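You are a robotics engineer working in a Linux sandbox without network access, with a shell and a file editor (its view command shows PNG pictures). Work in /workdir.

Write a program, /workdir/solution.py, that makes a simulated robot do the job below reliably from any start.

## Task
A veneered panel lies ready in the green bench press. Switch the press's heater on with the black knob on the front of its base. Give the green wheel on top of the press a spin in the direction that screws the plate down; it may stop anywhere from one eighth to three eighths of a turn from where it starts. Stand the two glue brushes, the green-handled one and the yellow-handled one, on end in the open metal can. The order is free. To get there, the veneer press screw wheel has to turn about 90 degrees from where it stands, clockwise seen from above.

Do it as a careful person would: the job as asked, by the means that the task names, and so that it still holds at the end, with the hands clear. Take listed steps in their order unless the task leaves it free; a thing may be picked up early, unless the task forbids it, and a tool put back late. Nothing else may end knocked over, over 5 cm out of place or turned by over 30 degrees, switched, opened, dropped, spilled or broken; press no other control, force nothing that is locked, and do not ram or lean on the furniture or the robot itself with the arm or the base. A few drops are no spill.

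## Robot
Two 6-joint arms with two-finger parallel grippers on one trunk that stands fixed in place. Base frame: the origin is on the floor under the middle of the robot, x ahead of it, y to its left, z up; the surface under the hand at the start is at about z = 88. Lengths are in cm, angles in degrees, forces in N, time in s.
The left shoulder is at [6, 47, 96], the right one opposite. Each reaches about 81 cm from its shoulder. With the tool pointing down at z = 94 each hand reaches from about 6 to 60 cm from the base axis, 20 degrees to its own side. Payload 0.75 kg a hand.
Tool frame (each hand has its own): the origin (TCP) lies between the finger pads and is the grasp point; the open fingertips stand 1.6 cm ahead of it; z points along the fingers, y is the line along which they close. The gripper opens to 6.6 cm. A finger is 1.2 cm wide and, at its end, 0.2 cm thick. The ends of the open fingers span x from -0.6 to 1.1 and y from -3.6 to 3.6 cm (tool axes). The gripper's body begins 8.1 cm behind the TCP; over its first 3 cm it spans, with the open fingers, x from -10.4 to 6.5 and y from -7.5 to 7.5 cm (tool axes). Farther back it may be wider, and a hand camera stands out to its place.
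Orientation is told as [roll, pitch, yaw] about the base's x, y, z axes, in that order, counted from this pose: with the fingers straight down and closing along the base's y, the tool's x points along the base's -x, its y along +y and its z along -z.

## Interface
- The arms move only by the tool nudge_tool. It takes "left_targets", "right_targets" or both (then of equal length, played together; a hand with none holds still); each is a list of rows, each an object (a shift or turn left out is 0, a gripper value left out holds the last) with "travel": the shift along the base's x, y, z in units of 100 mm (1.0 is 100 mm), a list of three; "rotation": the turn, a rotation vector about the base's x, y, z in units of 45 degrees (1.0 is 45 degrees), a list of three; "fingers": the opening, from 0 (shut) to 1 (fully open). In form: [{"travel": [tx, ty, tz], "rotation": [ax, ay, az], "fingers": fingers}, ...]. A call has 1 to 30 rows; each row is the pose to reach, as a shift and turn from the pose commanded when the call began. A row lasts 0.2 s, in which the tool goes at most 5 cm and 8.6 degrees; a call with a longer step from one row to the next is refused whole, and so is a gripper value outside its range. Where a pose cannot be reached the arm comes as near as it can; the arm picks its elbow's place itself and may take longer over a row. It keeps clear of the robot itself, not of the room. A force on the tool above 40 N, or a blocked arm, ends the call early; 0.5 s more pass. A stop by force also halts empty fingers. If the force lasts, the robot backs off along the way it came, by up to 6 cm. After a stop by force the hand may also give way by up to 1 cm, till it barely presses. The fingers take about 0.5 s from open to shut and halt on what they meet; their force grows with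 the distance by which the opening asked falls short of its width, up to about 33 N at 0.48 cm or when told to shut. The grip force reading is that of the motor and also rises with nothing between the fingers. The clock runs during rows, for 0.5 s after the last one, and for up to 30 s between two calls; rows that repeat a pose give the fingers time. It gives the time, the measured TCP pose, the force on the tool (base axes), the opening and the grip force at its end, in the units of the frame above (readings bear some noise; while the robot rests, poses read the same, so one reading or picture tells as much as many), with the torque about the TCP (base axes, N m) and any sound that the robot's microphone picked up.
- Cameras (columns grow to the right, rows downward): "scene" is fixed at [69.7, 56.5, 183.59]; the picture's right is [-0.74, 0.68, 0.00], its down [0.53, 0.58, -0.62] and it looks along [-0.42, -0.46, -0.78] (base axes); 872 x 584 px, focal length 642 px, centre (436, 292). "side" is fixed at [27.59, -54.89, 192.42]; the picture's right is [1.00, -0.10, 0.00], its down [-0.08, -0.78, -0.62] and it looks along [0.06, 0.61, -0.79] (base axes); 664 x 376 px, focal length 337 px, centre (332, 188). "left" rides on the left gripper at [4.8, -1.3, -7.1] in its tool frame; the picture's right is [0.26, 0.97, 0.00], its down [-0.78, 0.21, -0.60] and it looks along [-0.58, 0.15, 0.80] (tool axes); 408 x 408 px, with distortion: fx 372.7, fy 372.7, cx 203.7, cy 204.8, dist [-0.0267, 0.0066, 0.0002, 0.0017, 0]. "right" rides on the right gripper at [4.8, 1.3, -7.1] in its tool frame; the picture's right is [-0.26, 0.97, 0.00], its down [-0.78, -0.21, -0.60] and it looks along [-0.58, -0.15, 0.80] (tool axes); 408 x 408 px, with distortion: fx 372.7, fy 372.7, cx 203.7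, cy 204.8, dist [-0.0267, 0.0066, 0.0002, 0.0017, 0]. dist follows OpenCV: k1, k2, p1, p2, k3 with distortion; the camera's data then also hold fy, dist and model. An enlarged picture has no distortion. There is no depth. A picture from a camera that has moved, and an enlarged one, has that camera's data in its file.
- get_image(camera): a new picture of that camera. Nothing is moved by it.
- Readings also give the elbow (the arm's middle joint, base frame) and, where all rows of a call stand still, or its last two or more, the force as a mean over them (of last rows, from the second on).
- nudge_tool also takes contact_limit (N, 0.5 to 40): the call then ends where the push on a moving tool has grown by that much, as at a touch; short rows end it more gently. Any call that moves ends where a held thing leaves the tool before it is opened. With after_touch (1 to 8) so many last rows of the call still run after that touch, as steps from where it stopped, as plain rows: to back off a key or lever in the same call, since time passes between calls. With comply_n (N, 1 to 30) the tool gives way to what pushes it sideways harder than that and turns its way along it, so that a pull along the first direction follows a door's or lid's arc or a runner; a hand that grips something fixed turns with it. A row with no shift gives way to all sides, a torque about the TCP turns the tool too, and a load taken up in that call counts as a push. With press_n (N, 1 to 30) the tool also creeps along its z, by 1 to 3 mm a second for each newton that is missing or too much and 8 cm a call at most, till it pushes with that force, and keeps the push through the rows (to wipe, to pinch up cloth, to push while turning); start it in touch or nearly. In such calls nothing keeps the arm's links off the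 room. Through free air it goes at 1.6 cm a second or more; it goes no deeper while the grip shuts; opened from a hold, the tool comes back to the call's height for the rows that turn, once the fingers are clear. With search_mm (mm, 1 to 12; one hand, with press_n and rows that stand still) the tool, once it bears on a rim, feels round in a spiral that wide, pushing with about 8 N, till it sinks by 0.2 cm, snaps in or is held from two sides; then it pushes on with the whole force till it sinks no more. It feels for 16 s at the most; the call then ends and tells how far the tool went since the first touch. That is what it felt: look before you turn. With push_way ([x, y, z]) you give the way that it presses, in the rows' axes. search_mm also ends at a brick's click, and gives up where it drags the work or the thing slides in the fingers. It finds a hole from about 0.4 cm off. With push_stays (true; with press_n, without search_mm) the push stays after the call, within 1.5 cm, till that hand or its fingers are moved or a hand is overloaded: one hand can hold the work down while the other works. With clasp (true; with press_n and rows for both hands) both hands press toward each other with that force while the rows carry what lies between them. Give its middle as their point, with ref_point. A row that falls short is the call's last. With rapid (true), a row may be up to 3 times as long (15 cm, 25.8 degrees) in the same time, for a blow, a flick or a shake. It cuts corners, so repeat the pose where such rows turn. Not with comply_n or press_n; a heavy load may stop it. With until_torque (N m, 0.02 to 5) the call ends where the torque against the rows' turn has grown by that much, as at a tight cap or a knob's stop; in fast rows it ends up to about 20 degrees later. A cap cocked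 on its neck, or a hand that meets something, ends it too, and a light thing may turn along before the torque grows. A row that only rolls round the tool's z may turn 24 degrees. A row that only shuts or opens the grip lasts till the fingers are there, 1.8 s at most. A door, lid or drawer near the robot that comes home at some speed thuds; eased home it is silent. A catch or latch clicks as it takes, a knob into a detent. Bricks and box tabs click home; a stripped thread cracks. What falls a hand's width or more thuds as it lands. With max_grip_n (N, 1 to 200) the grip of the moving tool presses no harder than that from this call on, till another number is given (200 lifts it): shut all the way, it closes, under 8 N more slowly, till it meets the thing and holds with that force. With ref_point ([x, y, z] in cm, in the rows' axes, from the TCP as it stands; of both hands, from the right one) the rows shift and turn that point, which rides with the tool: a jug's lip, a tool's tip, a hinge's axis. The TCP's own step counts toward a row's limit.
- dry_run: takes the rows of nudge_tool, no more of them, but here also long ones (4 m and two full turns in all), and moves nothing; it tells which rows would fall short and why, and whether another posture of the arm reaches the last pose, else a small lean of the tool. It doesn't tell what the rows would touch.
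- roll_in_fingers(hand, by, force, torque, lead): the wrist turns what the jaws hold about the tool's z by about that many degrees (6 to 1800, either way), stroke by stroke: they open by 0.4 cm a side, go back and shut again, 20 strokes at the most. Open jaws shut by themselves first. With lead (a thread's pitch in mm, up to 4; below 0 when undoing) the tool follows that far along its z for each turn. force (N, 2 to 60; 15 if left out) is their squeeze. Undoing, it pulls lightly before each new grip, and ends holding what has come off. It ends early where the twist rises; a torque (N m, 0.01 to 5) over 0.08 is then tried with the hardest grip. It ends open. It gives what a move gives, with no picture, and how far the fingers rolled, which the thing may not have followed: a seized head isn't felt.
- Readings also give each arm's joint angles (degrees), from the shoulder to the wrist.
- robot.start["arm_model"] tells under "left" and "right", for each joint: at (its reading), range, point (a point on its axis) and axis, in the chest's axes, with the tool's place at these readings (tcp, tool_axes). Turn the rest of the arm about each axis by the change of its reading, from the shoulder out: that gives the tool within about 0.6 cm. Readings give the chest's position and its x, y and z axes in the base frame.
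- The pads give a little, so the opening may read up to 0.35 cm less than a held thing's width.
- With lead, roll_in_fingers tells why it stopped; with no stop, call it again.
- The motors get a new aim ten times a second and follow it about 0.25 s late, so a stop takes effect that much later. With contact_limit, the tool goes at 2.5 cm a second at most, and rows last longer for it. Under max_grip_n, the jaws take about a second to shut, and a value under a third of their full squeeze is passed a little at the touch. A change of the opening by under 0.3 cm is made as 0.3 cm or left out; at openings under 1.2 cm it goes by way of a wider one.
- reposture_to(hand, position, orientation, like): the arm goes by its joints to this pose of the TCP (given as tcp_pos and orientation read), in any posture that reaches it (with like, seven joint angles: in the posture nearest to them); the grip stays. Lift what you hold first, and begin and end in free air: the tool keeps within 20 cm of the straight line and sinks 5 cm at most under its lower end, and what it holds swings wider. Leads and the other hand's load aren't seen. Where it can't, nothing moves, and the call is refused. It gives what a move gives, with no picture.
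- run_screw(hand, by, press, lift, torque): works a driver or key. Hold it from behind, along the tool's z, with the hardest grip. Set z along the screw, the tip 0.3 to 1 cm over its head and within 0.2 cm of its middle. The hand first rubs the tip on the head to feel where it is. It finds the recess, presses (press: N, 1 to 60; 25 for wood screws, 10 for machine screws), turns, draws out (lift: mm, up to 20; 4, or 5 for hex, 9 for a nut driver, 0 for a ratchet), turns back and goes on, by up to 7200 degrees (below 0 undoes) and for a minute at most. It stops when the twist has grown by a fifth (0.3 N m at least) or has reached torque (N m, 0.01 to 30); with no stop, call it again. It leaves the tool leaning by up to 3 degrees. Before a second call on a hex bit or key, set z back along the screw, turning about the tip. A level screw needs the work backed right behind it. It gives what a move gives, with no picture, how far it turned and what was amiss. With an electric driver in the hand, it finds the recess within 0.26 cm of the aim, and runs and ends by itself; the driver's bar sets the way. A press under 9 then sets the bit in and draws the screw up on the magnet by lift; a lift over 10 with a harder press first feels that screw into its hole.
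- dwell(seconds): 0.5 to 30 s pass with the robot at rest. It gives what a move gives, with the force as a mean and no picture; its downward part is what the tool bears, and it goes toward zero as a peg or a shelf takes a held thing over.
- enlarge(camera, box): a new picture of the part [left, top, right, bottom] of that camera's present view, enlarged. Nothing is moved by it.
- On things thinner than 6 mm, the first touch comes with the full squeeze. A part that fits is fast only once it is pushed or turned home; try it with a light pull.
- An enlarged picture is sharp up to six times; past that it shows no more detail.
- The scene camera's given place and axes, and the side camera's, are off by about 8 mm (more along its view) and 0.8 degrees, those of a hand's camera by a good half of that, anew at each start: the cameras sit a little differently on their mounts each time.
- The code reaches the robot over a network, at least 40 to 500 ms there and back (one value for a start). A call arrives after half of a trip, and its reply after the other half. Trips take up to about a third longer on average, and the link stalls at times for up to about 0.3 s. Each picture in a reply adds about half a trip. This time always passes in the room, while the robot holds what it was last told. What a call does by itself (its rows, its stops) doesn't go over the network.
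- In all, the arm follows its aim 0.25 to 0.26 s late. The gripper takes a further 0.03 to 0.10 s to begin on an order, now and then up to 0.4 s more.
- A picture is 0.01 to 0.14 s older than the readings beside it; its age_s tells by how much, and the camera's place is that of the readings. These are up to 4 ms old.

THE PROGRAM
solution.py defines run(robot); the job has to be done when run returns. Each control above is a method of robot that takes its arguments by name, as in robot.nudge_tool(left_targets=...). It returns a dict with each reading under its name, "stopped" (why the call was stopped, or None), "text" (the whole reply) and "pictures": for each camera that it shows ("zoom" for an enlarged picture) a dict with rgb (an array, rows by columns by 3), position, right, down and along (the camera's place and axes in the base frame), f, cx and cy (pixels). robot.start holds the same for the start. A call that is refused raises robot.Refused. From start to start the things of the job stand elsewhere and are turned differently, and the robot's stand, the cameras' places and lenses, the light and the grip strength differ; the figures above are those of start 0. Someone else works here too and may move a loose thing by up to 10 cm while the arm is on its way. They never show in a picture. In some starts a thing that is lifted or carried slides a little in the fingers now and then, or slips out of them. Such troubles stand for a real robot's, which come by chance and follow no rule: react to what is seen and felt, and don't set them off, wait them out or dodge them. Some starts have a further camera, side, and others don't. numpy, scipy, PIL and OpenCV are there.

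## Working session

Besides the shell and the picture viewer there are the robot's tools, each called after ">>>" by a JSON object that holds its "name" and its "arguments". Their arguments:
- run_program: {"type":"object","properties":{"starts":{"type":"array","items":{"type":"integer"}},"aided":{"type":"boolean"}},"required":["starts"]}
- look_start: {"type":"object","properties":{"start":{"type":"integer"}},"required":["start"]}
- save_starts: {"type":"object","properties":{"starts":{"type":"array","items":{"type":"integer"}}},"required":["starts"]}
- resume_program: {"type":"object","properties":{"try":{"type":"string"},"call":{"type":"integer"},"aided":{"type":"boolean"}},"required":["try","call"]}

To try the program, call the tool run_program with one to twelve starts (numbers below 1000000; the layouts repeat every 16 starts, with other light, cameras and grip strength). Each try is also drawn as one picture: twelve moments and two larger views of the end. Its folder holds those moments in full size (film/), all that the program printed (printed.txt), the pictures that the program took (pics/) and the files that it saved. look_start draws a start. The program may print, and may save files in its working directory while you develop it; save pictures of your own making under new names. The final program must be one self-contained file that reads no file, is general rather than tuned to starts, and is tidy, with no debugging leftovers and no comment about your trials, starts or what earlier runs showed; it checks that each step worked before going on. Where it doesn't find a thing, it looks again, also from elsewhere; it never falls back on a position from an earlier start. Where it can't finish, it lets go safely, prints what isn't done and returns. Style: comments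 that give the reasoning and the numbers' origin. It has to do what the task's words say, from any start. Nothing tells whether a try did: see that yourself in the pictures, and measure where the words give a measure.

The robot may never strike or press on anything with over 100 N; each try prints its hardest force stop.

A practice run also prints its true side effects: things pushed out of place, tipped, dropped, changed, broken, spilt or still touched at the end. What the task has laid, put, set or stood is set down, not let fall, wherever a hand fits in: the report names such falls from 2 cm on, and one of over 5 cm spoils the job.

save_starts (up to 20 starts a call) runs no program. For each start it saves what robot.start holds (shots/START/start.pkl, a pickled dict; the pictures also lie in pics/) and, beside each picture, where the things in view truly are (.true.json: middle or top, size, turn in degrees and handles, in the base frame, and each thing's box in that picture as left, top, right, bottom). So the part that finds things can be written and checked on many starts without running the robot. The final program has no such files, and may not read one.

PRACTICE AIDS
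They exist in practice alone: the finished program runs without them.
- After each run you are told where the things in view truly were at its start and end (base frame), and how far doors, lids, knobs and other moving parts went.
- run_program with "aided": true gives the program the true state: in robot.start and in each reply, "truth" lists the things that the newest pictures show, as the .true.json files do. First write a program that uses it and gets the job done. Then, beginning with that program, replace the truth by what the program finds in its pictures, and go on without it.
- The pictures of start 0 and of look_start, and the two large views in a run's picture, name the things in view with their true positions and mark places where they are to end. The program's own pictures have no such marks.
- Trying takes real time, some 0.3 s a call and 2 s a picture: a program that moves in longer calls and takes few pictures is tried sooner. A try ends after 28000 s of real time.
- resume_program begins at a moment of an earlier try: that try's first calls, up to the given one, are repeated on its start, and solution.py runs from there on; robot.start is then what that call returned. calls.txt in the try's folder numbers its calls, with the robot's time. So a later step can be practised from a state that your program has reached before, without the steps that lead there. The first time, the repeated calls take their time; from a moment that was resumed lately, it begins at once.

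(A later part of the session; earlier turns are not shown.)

>>> {"name": "run_program", "arguments": {"starts": [152,153,154,155,156,157,158,159]}}

```text
start 152: the program ran to its end; ended at 255 s after 135 calls; force stops 0; side effects: none; picture: runs/042_start152/film.png
truly, at the start (base frame, cm): veneer press heater switch middle [56.8, 36.0, 91.6], turned to -0.0 degrees (shut 0.0, open 90.0); veneer press screw wheel middle [72.7, 23.0, 122.3], turned to 0.0 degrees (shut 0.0, open 1800.0); glue brush middle [48.0, -24.6, 88.6], turned -180.0 degrees; boiler can middle [43.8, -14.6, 93.5], turned -80.0 degrees; hide glue brush middle [58.3, -36.9, 88.6], turned -93.0 degrees; glue rag middle [45.3, -44.7, 88.3], its own corners [[36.9, -52.5, 88.4], [52.6, -53.0, 88.3], [53.4, -37.3, 88.3], [37.7, -36.8, 88.4]], 100% lying open
truly, at the end (base frame, cm): veneer press heater switch middle [56.8, 36.0, 91.6], turned to 90.0 degrees (shut 0.0, open 90.0); veneer press screw wheel middle [73.0, 23.3, 122.3], turned to 84.9 degrees (shut 0.0, open 1800.0); glue brush middle [43.6, -10.6, 98.0], turned -100.0 degrees; boiler can middle [42.4, -15.0, 93.5], turned -82.0 degrees; hide glue brush middle [38.2, -15.8, 98.0], turned -173.0 degrees; glue rag middle [45.3, -44.7, 88.3], its own corners [[36.9, -52.5, 88.4], [52.6, -53.0, 88.3], [53.4, -37.3, 88.3], [37.7, -36.8, 88.4]], 100% lying open
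truly, parts that move: veneer press heater switch turns from 0 (shut) to 90 (open) degrees: -0 at the start, -0 to 90 on the way, 90 at the end; veneer press screw wheel turns from 0 (shut) to 1800 (open) degrees: 0 at the start, 0 to 84.9 on the way, 84.9 at the end; veneer press platen slides from 0 (shut) to 40 (open) mm: 0 at the start, 0 to 1.9 on the way, 1.9 at the end; brad tacker trigger slides from 0 (shut) to 4 (open) mm: -0 at the start, -0 to -0 on the way, -0 at the end; palm sander pad turns from 0 (shut) to 360 (open) degrees: -0 at the start, -0 to -0 on the way, -0 at the end
The whole job is done.

start 153: the program ran to its end; ended at 241 s after 134 calls; force stops 0; side effects: none; picture: runs/042_start153/film.png
truly, at the start (base frame, cm): veneer press heater switch middle [56.8, 36.0, 91.6], turned to -0.0 degrees (shut 0.0, open 90.0); veneer press screw wheel middle [72.7, 23.0, 122.3], turned to 0.0 degrees (shut 0.0, open 1800.0); glue brush middle [55.5, -14.4, 88.6], turned -85.0 degrees; boiler can middle [41.1, -9.3, 93.5], turned -1.0 degrees; hide glue brush middle [45.0, -32.6, 88.6], turned 177.0 degrees; glue rag middle [45.3, -44.7, 88.3], its own corners [[36.9, -52.5, 88.4], [52.6, -53.0, 88.3], [53.4, -37.3, 88.3], [37.7, -36.8, 88.4]], 100% lying open
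truly, at the end (base frame, cm): veneer press heater switch middle [56.8, 36.0, 91.6], turned to 90.0 degrees (shut 0.0, open 90.0); veneer press screw wheel middle [73.0, 23.3, 122.3], turned to 88.6 degrees (shut 0.0, open 1800.0); glue brush middle [37.7, -11.3, 96.4], turned -120.0 degrees; boiler can middle [40.4, -10.0, 93.5], turned -2.0 degrees; hide glue brush middle [42.6, -12.2, 96.7], turned -32.0 degrees; glue rag middle [45.3, -44.7, 88.3], its own corners [[36.9, -52.5, 88.4], [52.6, -53.0, 88.3], [53.4, -37.3, 88.3], [37.7, -36.8, 88.4]], 100% lying open
truly, parts that move: veneer press heater switch turns from 0 (shut) to 90 (open) degrees: -0 at the start, -0 to 90 on the way, 90 at the end; veneer press screw wheel turns from 0 (shut) to 1800 (open) degrees: 0 at the start, 0 to 88.6 on the way, 88.6 at the end; veneer press platen slides from 0 (shut) to 40 (open) mm: 0 at the start, 0 to 2 on the way, 2 at the end; brad tacker safety nose slides from 0 (shut) to 4 (open) mm: -0 at the start, -0 to -0 on the way, -0 at the end
The whole job is done.

start 154: the program ran to its end; ended at 219 s after 131 calls; force stops 0; side effects: none; picture: runs/042_start154/film.png
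truly, at the start (base frame, cm): veneer press heater switch middle [56.8, 36.0, 91.6], turned to -0.0 degrees (shut 0.0, open 90.0); veneer press screw wheel middle [72.7, 23.0, 122.3], turned to 0.0 degrees (shut 0.0, open 1800.0); glue brush middle [44.3, -16.8, 88.6], turned -95.0 degrees; boiler can middle [53.8, -11.4, 93.5], turned 92.0 degrees; hide glue brush middle [44.7, -30.1, 88.6], turned -2.0 degrees; glue rag middle [45.3, -44.7, 88.3], its own corners [[36.9, -52.5, 88.4], [52.6, -53.0, 88.3], [53.4, -37.3, 88.3], [37.7, -36.8, 88.4]], 100% lying open
truly, at the end (base frame, cm): veneer press heater switch middle [56.8, 36.0, 91.6], turned to 90.0 degrees (shut 0.0, open 90.0); veneer press screw wheel middle [73.0, 23.3, 122.3], turned to 91.7 degrees (shut 0.0, open 1800.0); glue brush middle [50.5, -11.1, 96.6], turned -142.0 degrees; boiler can middle [53.0, -10.8, 93.5], turned 85.0 degrees; hide glue brush middle [55.1, -14.7, 97.9], turned 98.0 degrees; glue rag middle [45.3, -44.7, 88.3], its own corners [[36.9, -52.5, 88.4], [52.6, -53.0, 88.3], [53.4, -37.3, 88.3], [37.7, -36.8, 88.4]], 100% lying open
truly, parts that move: veneer press heater switch turns from 0 (shut) to 90 (open) degrees: -0 at the start, -0 to 90 on the way, 90 at the end; veneer press screw wheel turns from 0 (shut) to 1800 (open) degrees: 0 at the start, 0 to 91.7 on the way, 91.7 at the end; veneer press platen slides from 0 (shut) to 40 (open) mm: 0 at the start, 0 to 2 on the way, 2 at the end
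The whole job is done.

start 155: the program ran to its end; ended at 223 s after 133 calls; force stops 0; side effects: none; picture: runs/042_start155/film.png
truly, at the start (base frame, cm): veneer press heater switch middle [51.8, 41.0, 91.6], turned to -0.0 degrees (shut 0.0, open 90.0); veneer press screw wheel middle [67.7, 28.0, 122.3], turned to 0.0 degrees (shut 0.0, open 1800.0); glue brush middle [34.2, -14.5, 88.6], turned 98.0 degrees; boiler can middle [43.5, 5.3, 93.5], turned 55.0 degrees; hide glue brush middle [58.1, -20.4, 88.6], turned -168.0 degrees; glue rag middle [40.3, -39.7, 88.3], its own corners [[31.9, -47.5, 88.4], [47.6, -48.0, 88.3], [48.4, -32.3, 88.3], [32.7, -31.8, 88.4]], 100% lying open; brad tacker trigger middle [65.8, -62.0, 104.3], slid to -0.0 (shut 0.0, open 0.4); sander battery middle [46.0, -83.0, 101.0], turned -90.0 degrees; veneer press platen middle [68.0, 28.0, 103.2], slid to 0.0 (shut 0.0, open 4.0); brad tacker safety nose middle [62.6, -62.0, 89.1], slid to -0.0 (shut 0.0, open 0.4)
truly, at the end (base frame, cm): veneer press heater switch middle [51.8, 41.0, 91.6], turned to 90.0 degrees (shut 0.0, open 90.0); veneer press screw wheel middle [68.0, 28.3, 122.3], turned to 88.1 degrees (shut 0.0, open 1800.0); glue brush middle [37.8, 5.3, 98.0], turned 13.0 degrees; boiler can middle [42.0, 5.4, 93.5], turned 57.0 degrees; hide glue brush middle [46.2, 4.9, 97.9], turned -13.0 degrees; glue rag middle [40.3, -39.7, 88.3], its own corners [[31.9, -47.5, 88.4], [47.6, -48.0, 88.3], [48.4, -32.3, 88.3], [32.7, -31.8, 88.4]], 100% lying open; brad tacker trigger middle [65.8, -62.0, 104.3], slid to -0.0 (shut 0.0, open 0.4); sander battery middle [46.0, -83.0, 101.0], turned -90.0 degrees; veneer press platen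 middle [68.0, 28.0, 103.0], slid to 0.2 (shut 0.0, open 4.0)
truly, parts that move: veneer press heater switch turns from 0 (shut) to 90 (open) degrees: -0 at the start, -0 to 90 on the way, 90 at the end; veneer press screw wheel turns from 0 (shut) to 1800 (open) degrees: 0 at the start, 0 to 88.1 on the way, 88.1 at the end; brad tacker trigger slides from 0 (shut) to 4 (open) mm: -0 at the start, -0 to -0 on the way, -0 at the end; veneer press platen slides from 0 (shut) to 40 (open) mm: 0 at the start, 0 to 2 on the way, 2 at the end; brad tacker safety nose slides from 0 (shut) to 4 (open) mm: -0 at the start, -0 to -0 on the way, -0 at the end; knob drawer slides from 0 (shut) to 306 (open) mm: 0 at the start, 0 to 0 on the way, 0 at the end; glide drawer slides from 0 (shut) to 306 (open) mm: 0 at the start, 0 to 0 on the way, 0 at the end; clamp cupboard door turns from 0 (shut) to 100 (open) degrees: 0 at the start, 0 to 0 on the way, 0 at the end
The whole job is done.

start 156: the program ran to its end; ended at 205 s after 131 calls; force stops 0; side effects: none; picture: runs/042_start156/film.png
truly, at the start (base frame, cm): veneer press heater switch middle [51.8, 36.0, 91.6], turned to -0.0 degrees (shut 0.0, open 90.0); veneer press screw wheel middle [67.7, 23.0, 122.3], turned to 0.0 degrees (shut 0.0, open 1800.0); glue brush middle [55.2, -31.2, 88.6], turned -83.0 degrees; boiler can middle [39.5, -9.6, 93.5], turned -180.0 degrees; hide glue brush middle [41.5, -24.9, 88.6], turned 174.0 degrees; glue rag middle [40.3, -44.7, 88.3], its own corners [[31.9, -52.5, 88.4], [47.6, -53.0, 88.3], [48.4, -37.3, 88.3], [32.7, -36.8, 88.4]], 100% lying open
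truly, at the end (base frame, cm): veneer press heater switch middle [51.8, 36.0, 91.6], turned to 90.0 degrees (shut 0.0, open 90.0); veneer press screw wheel middle [68.0, 23.3, 122.3], turned to 93.6 degrees (shut 0.0, open 1800.0); glue brush middle [40.4, -10.6, 96.1], turned -48.0 degrees; boiler can middle [38.5, -9.5, 93.5], turned -174.0 degrees; hide glue brush middle [34.2, -10.5, 98.1], turned -148.0 degrees; glue rag middle [40.3, -44.7, 88.3], its own corners [[31.9, -52.5, 88.4], [47.6, -53.0, 88.3], [48.4, -37.3, 88.3], [32.7, -36.8, 88.4]], 100% lying open
truly, parts that move: veneer press heater switch turns from 0 (shut) to 90 (open) degrees: -0 at the start, -0 to 90 on the way, 90 at the end; veneer press screw wheel turns from 0 (shut) to 1800 (open) degrees: 0 at the start, 0 to 93.6 on the way, 93.6 at the end; veneer press platen slides from 0 (shut) to 40 (open) mm: 0 at the start, 0 to 2.1 on the way, 2.1 at the end; knob drawer slides from 0 (shut) to 306 (open) mm: 0 at the start, 0 to 0 on the way, 0 at the end; glide drawer slides from 0 (shut) to 306 (open) mm: 0 at the start, 0 to 0 on the way, 0 at the end; brad tacker safety nose slides from 0 (shut) to 4 (open) mm: -0 at the start, -0 to -0 on the way, -0 at the end; clamp cupboard door turns from 0 (shut) to 100 (open) degrees: 0 at the start, 0 to 0 on the way, 0 at the end
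The whole job is done.

start 157: the program ran to its end; ended at 221 s after 135 calls; force stops 0; side effects: none; picture: runs/042_start157/film.png
truly, at the start (base frame, cm): veneer press heater switch middle [56.8, 36.0, 91.6], turned to -0.0 degrees (shut 0.0, open 90.0); veneer press screw wheel middle [72.7, 23.0, 122.3], turned to 0.0 degrees (shut 0.0, open 1800.0); glue brush middle [43.7, -18.7, 88.6], turned 180.0 degrees; boiler can middle [43.0, -3.7, 93.5], turned 53.0 degrees; hide glue brush middle [60.2, -37.7, 88.6], turned -86.0 degrees; glue rag middle [45.3, -44.7, 88.3], its own corners [[36.9, -52.5, 88.4], [52.6, -53.0, 88.3], [53.4, -37.3, 88.3], [37.7, -36.8, 88.4]], 100% lying open
truly, at the end (base frame, cm): veneer press heater switch middle [56.8, 36.0, 91.6], turned to 90.0 degrees (shut 0.0, open 90.0); veneer press screw wheel middle [73.0, 23.3, 122.3], turned to 83.6 degrees (shut 0.0, open 1800.0); glue brush middle [39.1, -4.8, 98.0], turned -163.0 degrees; boiler can middle [43.4, -3.5, 93.5], turned 53.0 degrees; hide glue brush middle [47.7, -3.8, 98.1], turned -10.0 degrees; glue rag middle [45.3, -44.7, 88.3], its own corners [[36.9, -52.5, 88.4], [52.6, -53.0, 88.3], [53.4, -37.3, 88.3], [37.7, -36.8, 88.4]], 100% lying open
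truly, parts that move: veneer press heater switch turns from 0 (shut) to 90 (open) degrees: -0 at the start, -0 to 90 on the way, 90 at the end; veneer press screw wheel turns from 0 (shut) to 1800 (open) degrees: 0 at the start, 0 to 83.6 on the way, 83.6 at the end; veneer press platen slides from 0 (shut) to 40 (open) mm: 0 at the start, 0 to 1.9 on the way, 1.9 at the end; brad tacker trigger slides from 0 (shut) to 4 (open) mm: -0 at the start, -0 to -0 on the way, -0 at the end; tacker battery release key slides from 0 (shut) to 4 (open) mm: -0 at the start, -0 to -0 on the way, -0 at the end; palm sander pad turns from 0 (shut) to 360 (open) degrees: -0 at the start, -0 to -0 on the way, -0 at the end
The whole job is done.

start 158: the program ran to its end; ended at 262 s after 136 calls; force stops 0; side effects: none; picture: runs/042_start158/film.png
truly, at the start (base frame, cm): veneer press heater switch middle [46.8, 36.0, 91.6], turned to -0.0 degrees (shut 0.0, open 90.0); veneer press screw wheel middle [62.7, 23.0, 122.3], turned to 0.0 degrees (shut 0.0, open 1800.0); glue brush middle [33.1, -20.4, 88.6], turned 5.0 degrees; boiler can middle [37.7, 4.4, 93.5], turned -142.0 degrees; hide glue brush middle [46.6, -26.5, 88.6], turned -177.0 degrees; glue rag middle [35.3, -44.7, 88.3], its own corners [[26.9, -52.5, 88.4], [42.6, -53.0, 88.3], [43.4, -37.3, 88.3], [27.7, -36.8, 88.4]], 100% lying open; brad tacker trigger middle [60.8, -67.0, 104.3], slid to -0.0 (shut 0.0, open 0.4); veneer press platen middle [63.0, 23.0, 103.2], slid to 0.0 (shut 0.0, open 4.0); brad tacker safety nose middle [57.6, -67.0, 89.1], slid to -0.0 (shut 0.0, open 0.4); tack cloth middle [36.2, 73.3, 80.3], its own corners [[28.6, 63.9, 80.4], [45.2, 65.7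, 80.4], [43.6, 82.3, 80.3], [27.0, 80.5, 80.4]], 100% lying open; sander battery middle [41.0, -88.0, 101.0], turned -90.0 degrees
truly, at the end (base frame, cm): veneer press heater switch middle [46.8, 36.0, 91.6], turned to 90.0 degrees (shut 0.0, open 90.0); veneer press screw wheel middle [63.0, 23.3, 122.3], turned to 88.2 degrees (shut 0.0, open 1800.0); glue brush middle [32.4, 2.2, 98.0], turned 40.0 degrees; boiler can middle [36.3, 4.0, 93.5], turned -140.0 degrees; hide glue brush middle [40.7, 4.3, 98.1], turned -14.0 degrees; glue rag middle [35.3, -44.7, 88.3], its own corners [[26.9, -52.5, 88.4], [42.6, -53.0, 88.3], [43.4, -37.3, 88.3], [27.7, -36.8, 88.4]], 100% lying open; brad tacker trigger middle [60.8, -67.0, 104.3], slid to -0.0 (shut 0.0, open 0.4); veneer press platen middle [63.0, 23.0, 103.0], slid to 0.2 (shut 0.0, open 4.0); brad tacker safety nose middle [57.6, -67.0, 89.1], slid to -0.0 (shut 0.0, open 0.4); laid-up veneer panel middle [63.0, 23.0, 97.4], turned 0.0 degrees
truly, parts that move: veneer press heater switch turns from 0 (shut) to 90 (open) degrees: -0 at the start, -0 to 90 on the way, 90 at the end; veneer press screw wheel turns from 0 (shut) to 1800 (open) degrees: 0 at the start, 0 to 88.2 on the way, 88.2 at the end; brad tacker trigger slides from 0 (shut) to 4 (open) mm: -0 at the start, -0 to -0 on the way, -0 at the end; veneer press platen slides from 0 (shut) to 40 (open) mm: 0 at the start, 0 to 2 on the way, 2 at the end; brad tacker safety nose slides from 0 (shut) to 4 (open) mm: -0 at the start, -0 to -0 on the way, -0 at the end
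The whole job is done.

start 159: the program ran to its end; ended at 256 s after 160 calls; force stops 0; side effects: none; picture: runs/042_start159/film.png
truly, at the start (base frame, cm): veneer press heater switch middle [46.8, 31.0, 91.6], turned to -0.0 degrees (shut 0.0, open 90.0); veneer press screw wheel middle [62.7, 18.0, 122.3], turned to 0.0 degrees (shut 0.0, open 1800.0); glue brush middle [31.6, -23.4, 88.6], turned -161.0 degrees; boiler can middle [34.0, -9.9, 93.5], turned 109.0 degrees; hide glue brush middle [37.2, -33.6, 88.6], turned 11.0 degrees; glue rag middle [35.3, -49.7, 88.3], its own corners [[26.9, -57.5, 88.4], [42.6, -58.0, 88.3], [43.4, -42.3, 88.3], [27.7, -41.8, 88.4]], 100% lying open; brad tacker trigger middle [60.8, -72.0, 104.3], slid to -0.0 (shut 0.0, open 0.4); tack cloth middle [36.2, 68.3, 80.3], its own corners [[28.6, 58.9, 80.4], [45.2, 60.7, 80.4], [43.6, 77.3, 80.3], [27.0, 75.5, 80.4]], 100% lying open
truly, at the end (base frame, cm): veneer press heater switch middle [46.8, 31.0, 91.6], turned to 90.0 degrees (shut 0.0, open 90.0); veneer press screw wheel middle [63.0, 18.3, 122.3], turned to 89.5 degrees (shut 0.0, open 1800.0); glue brush middle [28.5, -10.7, 98.1], turned -146.0 degrees; boiler can middle [32.9, -10.0, 93.5], turned 114.0 degrees; hide glue brush middle [36.7, -7.7, 98.1], turned -156.0 degrees; glue rag middle [35.3, -49.7, 88.3], its own corners [[26.9, -57.5, 88.4], [42.6, -58.0, 88.3], [43.4, -42.3, 88.3], [27.7, -41.8, 88.4]], 100% lying open; brad tacker trigger middle [60.8, -72.0, 104.3], slid to -0.0 (shut 0.0, open 0.4); tack cloth middle [36.2, 68.3, 80.3], its own corners [[28.6, 58.9, 80.4], [45.2, 60.7, 80.4], [43.6, 77.3, 80.3], [27.0, 75.5, 80.4]], 100% lying open
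truly, parts that move: veneer press heater switch turns from 0 (shut) to 90 (open) degrees: -0 at the start, -0 to 90 on the way, 90 at the end; veneer press screw wheel turns from 0 (shut) to 1800 (open) degrees: 0 at the start, 0 to 89.5 on the way, 89.5 at the end; brad tacker trigger slides from 0 (shut) to 4 (open) mm: -0 at the start, -0 to -0 on the way, -0 at the end; veneer press platen slides from 0 (shut) to 40 (open) mm: 0 at the start, 0 to 2 on the way, 2 at the end; brad tacker safety nose slides from 0 (shut) to 4 (open) mm: -0 at the start, -0 to -0 on the way, -0 at the end
Trouble in standing the yellow brush in the can: stopped in row 6 (right hand): the held thing left the tool; the commanded pose is now the measured one
The whole job is done.
```

View /workdir/runs/042_start153/film.png

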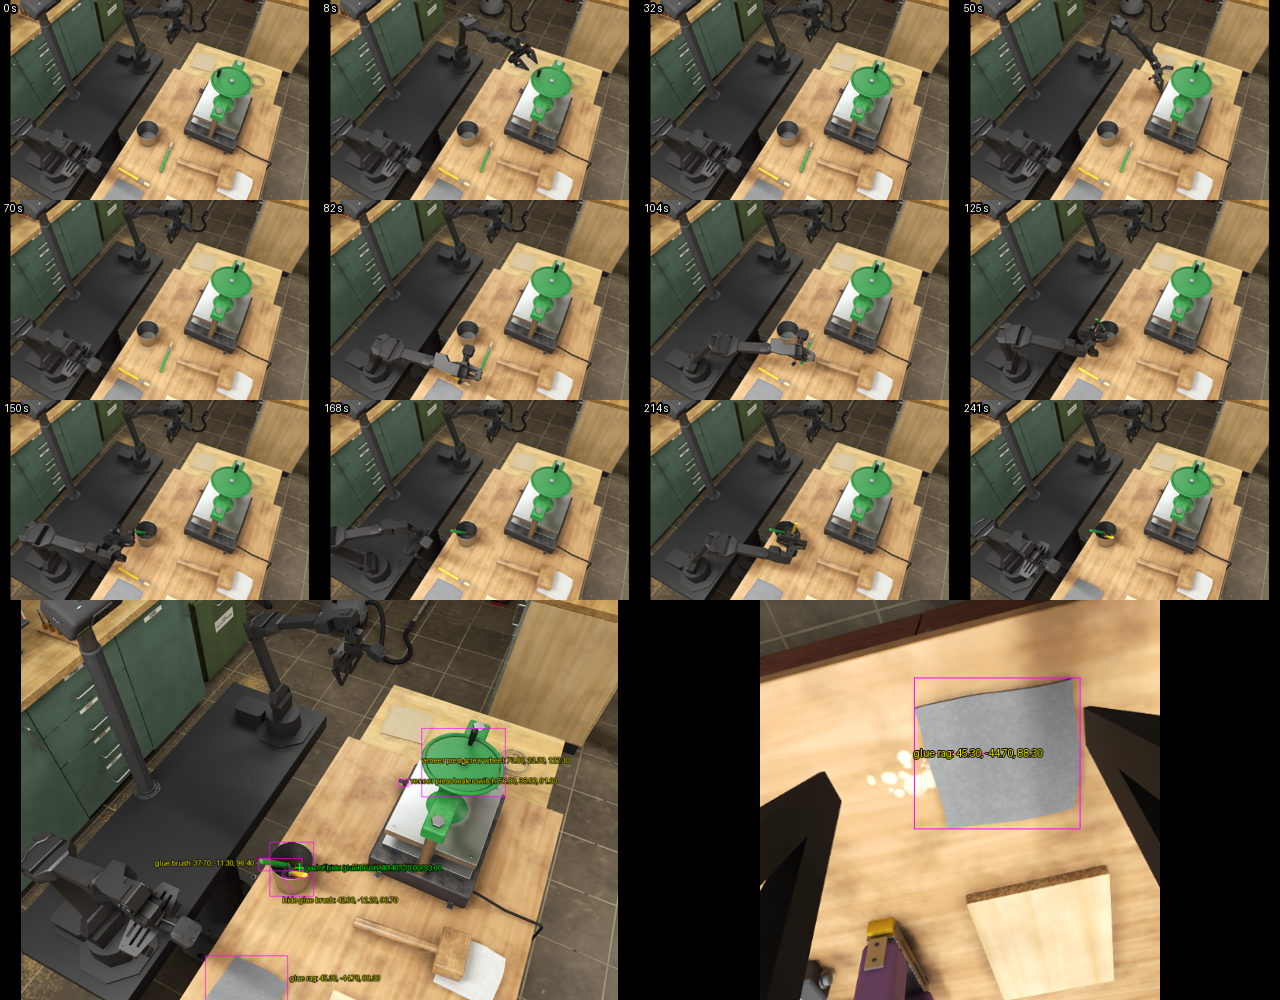

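>>> {"name": "run_program", "arguments": {"starts": [176,177,178,179,180,181,182,183]}}

```text
start 176: the program ran to its end; ended at 213 s after 135 calls; force stops 0; side effects: none; picture: runs/043_start176/film.png
truly, at the start (base frame, cm): veneer press heater switch middle [46.8, 36.0, 91.6], turned to -0.0 degrees (shut 0.0, open 90.0); veneer press screw wheel middle [62.7, 23.0, 122.3], turned to 0.0 degrees (shut 0.0, open 1800.0); glue brush middle [33.9, -11.6, 88.6], turned 105.0 degrees; boiler can middle [45.0, -8.0, 93.5], turned 0.0 degrees; hide glue brush middle [35.7, -27.2, 88.6], turned 7.0 degrees; glue rag middle [35.3, -44.7, 88.3], its own corners [[26.9, -52.5, 88.4], [42.6, -53.0, 88.3], [43.4, -37.3, 88.3], [27.7, -36.8, 88.4]], 100% lying open; brad tacker trigger middle [60.8, -67.0, 104.3], slid to -0.0 (shut 0.0, open 0.4); veneer press platen middle [63.0, 23.0, 103.2], slid to 0.0 (shut 0.0, open 4.0); brad tacker safety nose middle [57.6, -67.0, 89.1], slid to -0.0 (shut 0.0, open 0.4); tack cloth middle [36.2, 73.3, 80.3], its own corners [[28.6, 63.9, 80.4], [45.2, 65.7, 80.4], [43.6, 82.3, 80.3], [27.0, 80.5, 80.4]], 100% lying open; laid-up veneer panel middle [63.0, 23.0, 97.4], turned 0.0 degrees
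truly, at the end (base frame, cm): veneer press heater switch middle [46.8, 36.0, 91.6], turned to 90.0 degrees (shut 0.0, open 90.0); veneer press screw wheel middle [63.0, 23.3, 122.3], turned to 86.1 degrees (shut 0.0, open 1800.0); glue brush middle [41.5, -8.9, 98.0], turned 22.0 degrees; boiler can middle [45.9, -8.6, 93.5], turned 4.0 degrees; hide glue brush middle [49.9, -10.7, 98.1], turned 156.0 degrees; glue rag middle [35.3, -44.7, 88.3], its own corners [[26.9, -52.5, 88.4], [42.6, -53.0, 88.3], [43.4, -37.3, 88.3], [27.7, -36.8, 88.4]], 100% lying open; brad tacker trigger middle [60.8, -67.0, 104.3], slid to -0.0 (shut 0.0, open 0.4); veneer press platen middle [63.0, 23.0, 103.0], slid to 0.19 (shut 0.0, open 4.0); brad tacker safety nose middle [57.6, -67.0, 89.1], slid to -0.0 (shut 0.0, open 0.4); laid-up veneer panel middle [63.0, 23.0, 97.4], turned 0.0 degrees
truly, parts that move: veneer press heater switch turns from 0 (shut) to 90 (open) degrees: -0 at the start, -0 to 90 on the way, 90 at the end; veneer press screw wheel turns from 0 (shut) to 1800 (open) degrees: 0 at the start, 0 to 86.1 on the way, 86.1 at the end; brad tacker trigger slides from 0 (shut) to 4 (open) mm: -0 at the start, -0 to -0 on the way, -0 at the end; veneer press platen slides from 0 (shut) to 40 (open) mm: 0 at the start, 0 to 1.9 on the way, 1.9 at the end; brad tacker safety nose slides from 0 (shut) to 4 (open) mm: -0 at the start, -0 to -0 on the way, -0 at the end; knob drawer slides from 0 (shut) to 306 (open) mm: 0 at the start, 0 to 0 on the way, 0 at the end; glide drawer slides from 0 (shut) to 306 (open) mm: 0 at the start, 0 to 0 on the way, 0 at the end; clamp cupboard door turns from 0 (shut) to 100 (open) degrees: 0 at the start, 0 to 0 on the way,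 0 at the end
The whole job is done.

start 177: the program ran to its end; ended at 247 s after 139 calls; force stops 0; side effects: none; picture: runs/043_start177/film.png
truly, at the start (base frame, cm): veneer press heater switch middle [56.8, 36.0, 91.6], turned to -0.0 degrees (shut 0.0, open 90.0); veneer press screw wheel middle [72.7, 23.0, 122.3], turned to 0.0 degrees (shut 0.0, open 1800.0); glue brush middle [46.8, -18.6, 88.6], turned 13.0 degrees; boiler can middle [48.0, 0.4, 93.5], turned -1.0 degrees; hide glue brush middle [52.8, -30.4, 88.6], turned 178.0 degrees; glue rag middle [45.3, -44.7, 88.3], its own corners [[36.9, -52.5, 88.4], [52.6, -53.0, 88.3], [53.4, -37.3, 88.3], [37.7, -36.8, 88.4]], 100% lying open
truly, at the end (base frame, cm): veneer press heater switch middle [56.8, 36.0, 91.6], turned to 88.9 degrees (shut 0.0, open 90.0); veneer press screw wheel middle [73.0, 23.3, 122.3], turned to 87.4 degrees (shut 0.0, open 1800.0); glue brush middle [45.6, -1.6, 96.8], turned 53.0 degrees; boiler can middle [48.0, 0.6, 93.5], turned -1.0 degrees; hide glue brush middle [45.4, 2.1, 96.6], turned -171.0 degrees; glue rag middle [45.3, -44.7, 88.3], its own corners [[36.9, -52.5, 88.4], [52.6, -53.0, 88.3], [53.4, -37.3, 88.3], [37.7, -36.8, 88.4]], 100% lying open
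truly, parts that move: veneer press heater switch turns from 0 (shut) to 90 (open) degrees: -0 at the start, -0 to 89 on the way, 88.9 at the end; veneer press screw wheel turns from 0 (shut) to 1800 (open) degrees: 0 at the start, 0 to 87.4 on the way, 87.4 at the end; veneer press platen slides from 0 (shut) to 40 (open) mm: 0 at the start, 0 to 1.9 on the way, 1.9 at the end
The whole job is done.

start 178: the program ran to its end; ended at 209 s after 134 calls; force stops 0; side effects: none; picture: runs/043_start178/film.png
truly, at the start (base frame, cm): veneer press heater switch middle [56.8, 36.0, 91.6], turned to -0.0 degrees (shut 0.0, open 90.0); veneer press screw wheel middle [72.7, 23.0, 122.3], turned to 0.0 degrees (shut 0.0, open 1800.0); glue brush middle [49.5, -16.2, 88.6], turned 153.0 degrees; boiler can middle [47.4, -0.9, 93.5], turned -84.0 degrees; hide glue brush middle [53.1, -27.0, 88.6], turned 178.0 degrees; glue rag middle [45.3, -44.7, 88.3], its own corners [[36.9, -52.5, 88.4], [52.6, -53.0, 88.3], [53.4, -37.3, 88.3], [37.7, -36.8, 88.4]], 100% lying open
truly, at the end (base frame, cm): veneer press heater switch middle [56.8, 36.0, 91.6], turned to 90.0 degrees (shut 0.0, open 90.0); veneer press screw wheel middle [73.0, 23.3, 122.3], turned to 86.3 degrees (shut 0.0, open 1800.0); glue brush middle [43.1, -0.9, 98.0], turned 4.0 degrees; boiler can middle [47.4, -0.9, 93.5], turned -84.0 degrees; hide glue brush middle [51.7, -2.1, 98.1], turned -16.0 degrees; glue rag middle [45.3, -44.7, 88.3], its own corners [[36.9, -52.5, 88.4], [52.6, -53.0, 88.3], [53.4, -37.3, 88.3], [37.7, -36.8, 88.4]], 100% lying open
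truly, parts that move: veneer press heater switch turns from 0 (shut) to 90 (open) degrees: -0 at the start, -0 to 90 on the way, 90 at the end; veneer press screw wheel turns from 0 (shut) to 1800 (open) degrees: 0 at the start, 0 to 86.3 on the way, 86.3 at the end; veneer press platen slides from 0 (shut) to 40 (open) mm: 0 at the start, 0 to 1.9 on the way, 1.9 at the end
The whole job is done.

start 179: the program ran to its end; ended at 221 s after 135 calls; force stops 0; side effects: none; picture: runs/043_start179/film.png
truly, at the start (base frame, cm): veneer press heater switch middle [46.8, 36.0, 91.6], turned to -0.0 degrees (shut 0.0, open 90.0); veneer press screw wheel middle [62.7, 23.0, 122.3], turned to 0.0 degrees (shut 0.0, open 1800.0); glue brush middle [36.0, -22.6, 88.6], turned 10.0 degrees; boiler can middle [33.8, -4.3, 93.5], turned 84.0 degrees; hide glue brush middle [45.5, -28.5, 88.6], turned 3.0 degrees; glue rag middle [35.3, -44.7, 88.3], its own corners [[26.9, -52.5, 88.4], [42.6, -53.0, 88.3], [43.4, -37.3, 88.3], [27.7, -36.8, 88.4]], 100% lying open; brad tacker trigger middle [60.8, -67.0, 104.3], slid to -0.0 (shut 0.0, open 0.4); veneer press platen middle [63.0, 23.0, 103.2], slid to 0.0 (shut 0.0, open 4.0); brad tacker safety nose middle [57.6, -67.0, 89.1], slid to -0.0 (shut 0.0, open 0.4); tack cloth middle [36.2, 73.3, 80.3], its own corners [[28.6, 63.9, 80.4], [45.2, 65.7, 80.4], [43.6, 82.3, 80.3], [27.0, 80.5, 80.4]], 100% lying open
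truly, at the end (base frame, cm): veneer press heater switch middle [46.8, 36.0, 91.6], turned to 90.0 degrees (shut 0.0, open 90.0); veneer press screw wheel middle [63.0, 23.3, 122.3], turned to 89.0 degrees (shut 0.0, open 1800.0); glue brush middle [29.5, -7.3, 98.0], turned 19.0 degrees; boiler can middle [33.4, -5.4, 93.5], turned 73.0 degrees; hide glue brush middle [37.8, -5.4, 98.1], turned -170.0 degrees; glue rag middle [35.3, -44.7, 88.3], its own corners [[26.9, -52.5, 88.4], [42.6, -53.0, 88.3], [43.4, -37.3, 88.3], [27.7, -36.8, 88.4]], 100% lying open; brad tacker trigger middle [60.8, -67.0, 104.3], slid to -0.0 (shut 0.0, open 0.4); veneer press platen middle [63.0, 23.0, 103.0], slid to 0.2 (shut 0.0, open 4.0); brad tacker safety nose middle [57.6, -67.0, 89.1], slid to -0.0 (shut 0.0, open 0.4); laid-up veneer panel middle [63.0, 23.0, 97.4], turned 0.0 degrees
truly, parts that move: veneer press heater switch turns from 0 (shut) to 90 (open) degrees: -0 at the start, -0 to 90 on the way, 90 at the end; veneer press screw wheel turns from 0 (shut) to 1800 (open) degrees: 0 at the start, 0 to 89 on the way, 89 at the end; brad tacker trigger slides from 0 (shut) to 4 (open) mm: -0 at the start, -0 to -0 on the way, -0 at the end; veneer press platen slides from 0 (shut) to 40 (open) mm: 0 at the start, 0 to 2 on the way, 2 at the end; brad tacker safety nose slides from 0 (shut) to 4 (open) mm: -0 at the start, -0 to -0 on the way, -0 at the end
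The whole job is done.

start 180: the program ran to its end; ended at 246 s after 143 calls; force stops 0; side effects: none; picture: runs/043_start180/film.png
truly, at the start (base frame, cm): veneer press heater switch middle [46.8, 36.0, 91.6], turned to -0.0 degrees (shut 0.0, open 90.0); veneer press screw wheel middle [62.7, 23.0, 122.3], turned to 0.0 degrees (shut 0.0, open 1800.0); glue brush middle [45.3, -19.0, 88.6], turned 0.0 degrees; boiler can middle [35.7, -8.0, 93.5], turned 169.0 degrees; hide glue brush middle [38.7, -24.4, 88.6], turned 171.0 degrees; glue rag middle [35.3, -44.7, 88.3], its own corners [[26.9, -52.5, 88.4], [42.6, -53.0, 88.3], [43.4, -37.3, 88.3], [27.7, -36.8, 88.4]], 100% lying open; brad tacker trigger middle [60.8, -67.0, 104.3], slid to -0.0 (shut 0.0, open 0.4); veneer press platen middle [63.0, 23.0, 103.2], slid to 0.0 (shut 0.0, open 4.0); brad tacker safety nose middle [57.6, -67.0, 89.1], slid to -0.0 (shut 0.0, open 0.4); tack cloth middle [36.2, 73.3, 80.3], its own corners [[28.6, 63.9, 80.4], [45.2, 65.7, 80.4], [43.6, 82.3, 80.3], [27.0, 80.5, 80.4]], 100% lying open; sander battery middle [41.0, -88.0, 101.0], turned -90.0 degrees
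truly, at the end (base frame, cm): veneer press heater switch middle [46.8, 36.0, 91.6], turned to 88.2 degrees (shut 0.0, open 90.0); veneer press screw wheel middle [63.0, 23.3, 122.3], turned to 87.7 degrees (shut 0.0, open 1800.0); glue brush middle [33.8, -3.1, 97.8], turned -72.0 degrees; boiler can middle [33.9, -7.6, 93.5], turned 158.0 degrees; hide glue brush middle [31.1, -10.4, 97.6], turned -115.0 degrees; glue rag middle [35.3, -44.7, 88.3], its own corners [[26.9, -52.5, 88.4], [42.6, -53.0, 88.3], [43.4, -37.3, 88.3], [27.7, -36.8, 88.4]], 100% lying open; brad tacker trigger middle [60.8, -67.0, 104.3], slid to -0.0 (shut 0.0, open 0.4); veneer press platen middle [63.0, 23.0, 103.0], slid to 0.19 (shut 0.0, open 4.0); brad tacker safety nose middle [57.6, -67.0, 89.1], slid to -0.0 (shut 0.0, open 0.4); laid-up veneer panel middle [63.0, 23.0, 97.4], turned 0.0 degrees; sander battery middle [41.0, -88.0, 101.0], turned -90.0 degrees
truly, parts that move: veneer press heater switch turns from 0 (shut) to 90 (open) degrees: -0 at the start, -0 to 88.6 on the way, 88.2 at the end; veneer press screw wheel turns from 0 (shut) to 1800 (open) degrees: 0 at the start, 0 to 87.7 on the way, 87.7 at the end; brad tacker trigger slides from 0 (shut) to 4 (open) mm: -0 at the start, -0 to -0 on the way, -0 at the end; veneer press platen slides from 0 (shut) to 40 (open) mm: 0 at the start, 0 to 1.9 on the way, 1.9 at the end; brad tacker safety nose slides from 0 (shut) to 4 (open) mm: -0 at the start, -0 to -0 on the way, -0 at the end; glide drawer slides from 0 (shut) to 306 (open) mm: 0 at the start, 0 to 0 on the way, 0 at the end; clamp cupboard door turns from 0 (shut) to 100 (open) degrees: 0 at the start, 0 to 0 on the way, 0 at the end
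Trouble in standing the green brush in the can: it does not lie where it was seen
The whole job is done.

start 181: the program ran to its end; ended at 203 s after 134 calls; force stops 0; side effects: none; picture: runs/043_start181/film.png
truly, at the start (base frame, cm): veneer press heater switch middle [51.8, 41.0, 91.6], turned to -0.0 degrees (shut 0.0, open 90.0); veneer press screw wheel middle [67.7, 28.0, 122.3], turned to 0.0 degrees (shut 0.0, open 1800.0); glue brush middle [45.0, -15.2, 88.6], turned -28.0 degrees; boiler can middle [43.2, 2.0, 93.5], turned -173.0 degrees; hide glue brush middle [52.2, -32.2, 88.6], turned -93.0 degrees; glue rag middle [40.3, -39.7, 88.3], its own corners [[31.9, -47.5, 88.4], [47.6, -48.0, 88.3], [48.4, -32.3, 88.3], [32.7, -31.8, 88.4]], 100% lying open; brad tacker trigger middle [65.8, -62.0, 104.3], slid to -0.0 (shut 0.0, open 0.4); sander battery middle [46.0, -83.0, 101.0], turned -90.0 degrees; veneer press platen middle [68.0, 28.0, 103.2], slid to 0.0 (shut 0.0, open 4.0); brad tacker safety nose middle [62.6, -62.0, 89.1], slid to -0.0 (shut 0.0, open 0.4)
truly, at the end (base frame, cm): veneer press heater switch middle [51.8, 41.0, 91.6], turned to 89.2 degrees (shut 0.0, open 90.0); veneer press screw wheel middle [68.0, 28.3, 122.3], turned to 89.5 degrees (shut 0.0, open 1800.0); glue brush middle [38.4, 1.5, 98.1], turned 10.0 degrees; boiler can middle [42.8, 1.9, 93.5], turned -174.0 degrees; hide glue brush middle [47.2, 1.7, 98.1], turned -4.0 degrees; glue rag middle [40.3, -39.7, 88.3], its own corners [[31.9, -47.5, 88.4], [47.6, -48.0, 88.3], [48.4, -32.3, 88.3], [32.7, -31.8, 88.4]], 100% lying open; brad tacker trigger middle [65.8, -62.0, 104.3], slid to -0.0 (shut 0.0, open 0.4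); sander battery middle [46.0, -83.0, 101.0], turned -90.0 degrees; veneer press platen middle [68.0, 28.0, 103.0], slid to 0.2 (shut 0.0, open 4.0)
truly, parts that move: veneer press heater switch turns from 0 (shut) to 90 (open) degrees: -0 at the start, -0 to 89.2 on the way, 89.2 at the end; veneer press screw wheel turns from 0 (shut) to 1800 (open) degrees: 0 at the start, 0 to 89.5 on the way, 89.5 at the end; brad tacker trigger slides from 0 (shut) to 4 (open) mm: -0 at the start, -0 to -0 on the way, -0 at the end; veneer press platen slides from 0 (shut) to 40 (open) mm: 0 at the start, 0 to 2 on the way, 2 at the end; brad tacker safety nose slides from 0 (shut) to 4 (open) mm: -0 at the start, -0 to -0 on the way, -0 at the end; palm sander pad turns from 0 (shut) to 360 (open) degrees: -0 at the start, -0 to -0 on the way, -0 at the end
The whole job is done.

start 182: the program ran to its end; ended at 214 s after 130 calls; force stops 0; side effects: none; picture: runs/043_start182/film.png
truly, at the start (base frame, cm): veneer press heater switch middle [51.8, 31.0, 91.6], turned to -0.0 degrees (shut 0.0, open 90.0); veneer press screw wheel middle [67.7, 18.0, 122.3], turned to 0.0 degrees (shut 0.0, open 1800.0); glue brush middle [50.3, -24.0, 88.6], turned 0.0 degrees; boiler can middle [47.8, -13.3, 93.5], turned 0.0 degrees; hide glue brush middle [41.7, -32.8, 88.6], turned 160.0 degrees; glue rag middle [40.3, -49.7, 88.3], its own corners [[31.9, -57.5, 88.4], [47.6, -58.0, 88.3], [48.4, -42.3, 88.3], [32.7, -41.8, 88.4]], 100% lying open; tack cloth middle [41.2, 68.3, 80.3], its own corners [[33.6, 58.9, 80.4], [50.2, 60.7, 80.4], [48.6, 77.3, 80.3], [32.0, 75.5, 80.4]], 100% lying open
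truly, at the end (base frame, cm): veneer press heater switch middle [51.8, 31.0, 91.6], turned to 90.0 degrees (shut 0.0, open 90.0); veneer press screw wheel middle [68.0, 18.3, 122.3], turned to 91.3 degrees (shut 0.0, open 1800.0); glue brush middle [43.0, -13.5, 98.0], turned 4.0 degrees; boiler can middle [47.4, -13.6, 93.5], turned -4.0 degrees; hide glue brush middle [51.8, -13.6, 98.1], turned -7.0 degrees; glue rag middle [40.3, -49.7, 88.3], its own corners [[31.9, -57.5, 88.4], [47.6, -58.0, 88.3], [48.4, -42.3, 88.3], [32.7, -41.8, 88.4]], 100% lying open; tack cloth middle [41.2, 68.3, 80.3], its own corners [[33.6, 58.9, 80.4], [50.2, 60.7, 80.4], [48.6, 77.3, 80.3], [32.0, 75.5, 80.4]], 100% lying open
truly, parts that move: veneer press heater switch turns from 0 (shut) to 90 (open) degrees: -0 at the start, -0 to 90 on the way, 90 at the end; veneer press screw wheel turns from 0 (shut) to 1800 (open) degrees: 0 at the start, 0 to 91.3 on the way, 91.3 at the end; veneer press platen slides from 0 (shut) to 40 (open) mm: 0 at the start, 0 to 2 on the way, 2 at the end; knob drawer slides from 0 (shut) to 306 (open) mm: 0 at the start, 0 to 0 on the way, 0 at the end; glide drawer slides from 0 (shut) to 306 (open) mm: 0 at the start, 0 to 0 on the way, 0 at the end; clamp cupboard door turns from 0 (shut) to 100 (open) degrees: 0 at the start, 0 to 0 on the way, 0 at the end
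The whole job is done.

start 183: the program ran to its end; ended at 234 s after 151 calls; force stops 1, the hardest at 40 N; side effects: none; picture: runs/043_start183/film.png
truly, at the start (base frame, cm): veneer press heater switch middle [56.8, 36.0, 91.6], turned to -0.0 degrees (shut 0.0, open 90.0); veneer press screw wheel middle [72.7, 23.0, 122.3], turned to 0.0 degrees (shut 0.0, open 1800.0); glue brush middle [55.3, -19.0, 88.6], turned 0.0 degrees; boiler can middle [42.8, -1.7, 93.5], turned 55.0 degrees; hide glue brush middle [58.7, -28.1, 88.6], turned -169.0 degrees; glue rag middle [45.3, -44.7, 88.3], its own corners [[36.9, -52.5, 88.4], [52.6, -53.0, 88.3], [53.4, -37.3, 88.3], [37.7, -36.8, 88.4]], 100% lying open
truly, at the end (base frame, cm): veneer press heater switch middle [56.8, 36.0, 91.6], turned to 90.0 degrees (shut 0.0, open 90.0); veneer press screw wheel middle [72.9, 23.3, 122.3], turned to 73.2 degrees (shut 0.0, open 1800.0); glue brush middle [40.2, -3.7, 98.0], turned 19.0 degrees; boiler can middle [44.1, -1.8, 93.5], turned 56.0 degrees; hide glue brush middle [48.5, -2.9, 98.1], turned -16.0 degrees; glue rag middle [45.3, -44.7, 88.3], its own corners [[36.9, -52.5, 88.4], [52.6, -53.0, 88.3], [53.4, -37.3, 88.3], [37.7, -36.8, 88.4]], 100% lying open
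truly, parts that move: veneer press heater switch turns from 0 (shut) to 90 (open) degrees: -0 at the start, -0 to 90 on the way, 90 at the end; veneer press screw wheel turns from 0 (shut) to 1800 (open) degrees: 0 at the start, 0 to 73.2 on the way, 73.2 at the end; veneer press platen slides from 0 (shut) to 40 (open) mm: 0 at the start, 0 to 1.6 on the way, 1.6 at the end; brad tacker safety nose slides from 0 (shut) to 4 (open) mm: -0 at the start, -0 to -0 on the way, -0 at the end; brad tacker trigger slides from 0 (shut) to 4 (open) mm: -0 at the start, -0 to -0 on the way, -0 at the end
Trouble in turning the wheel: it has turned by 54 degrees
The whole job is done.
```

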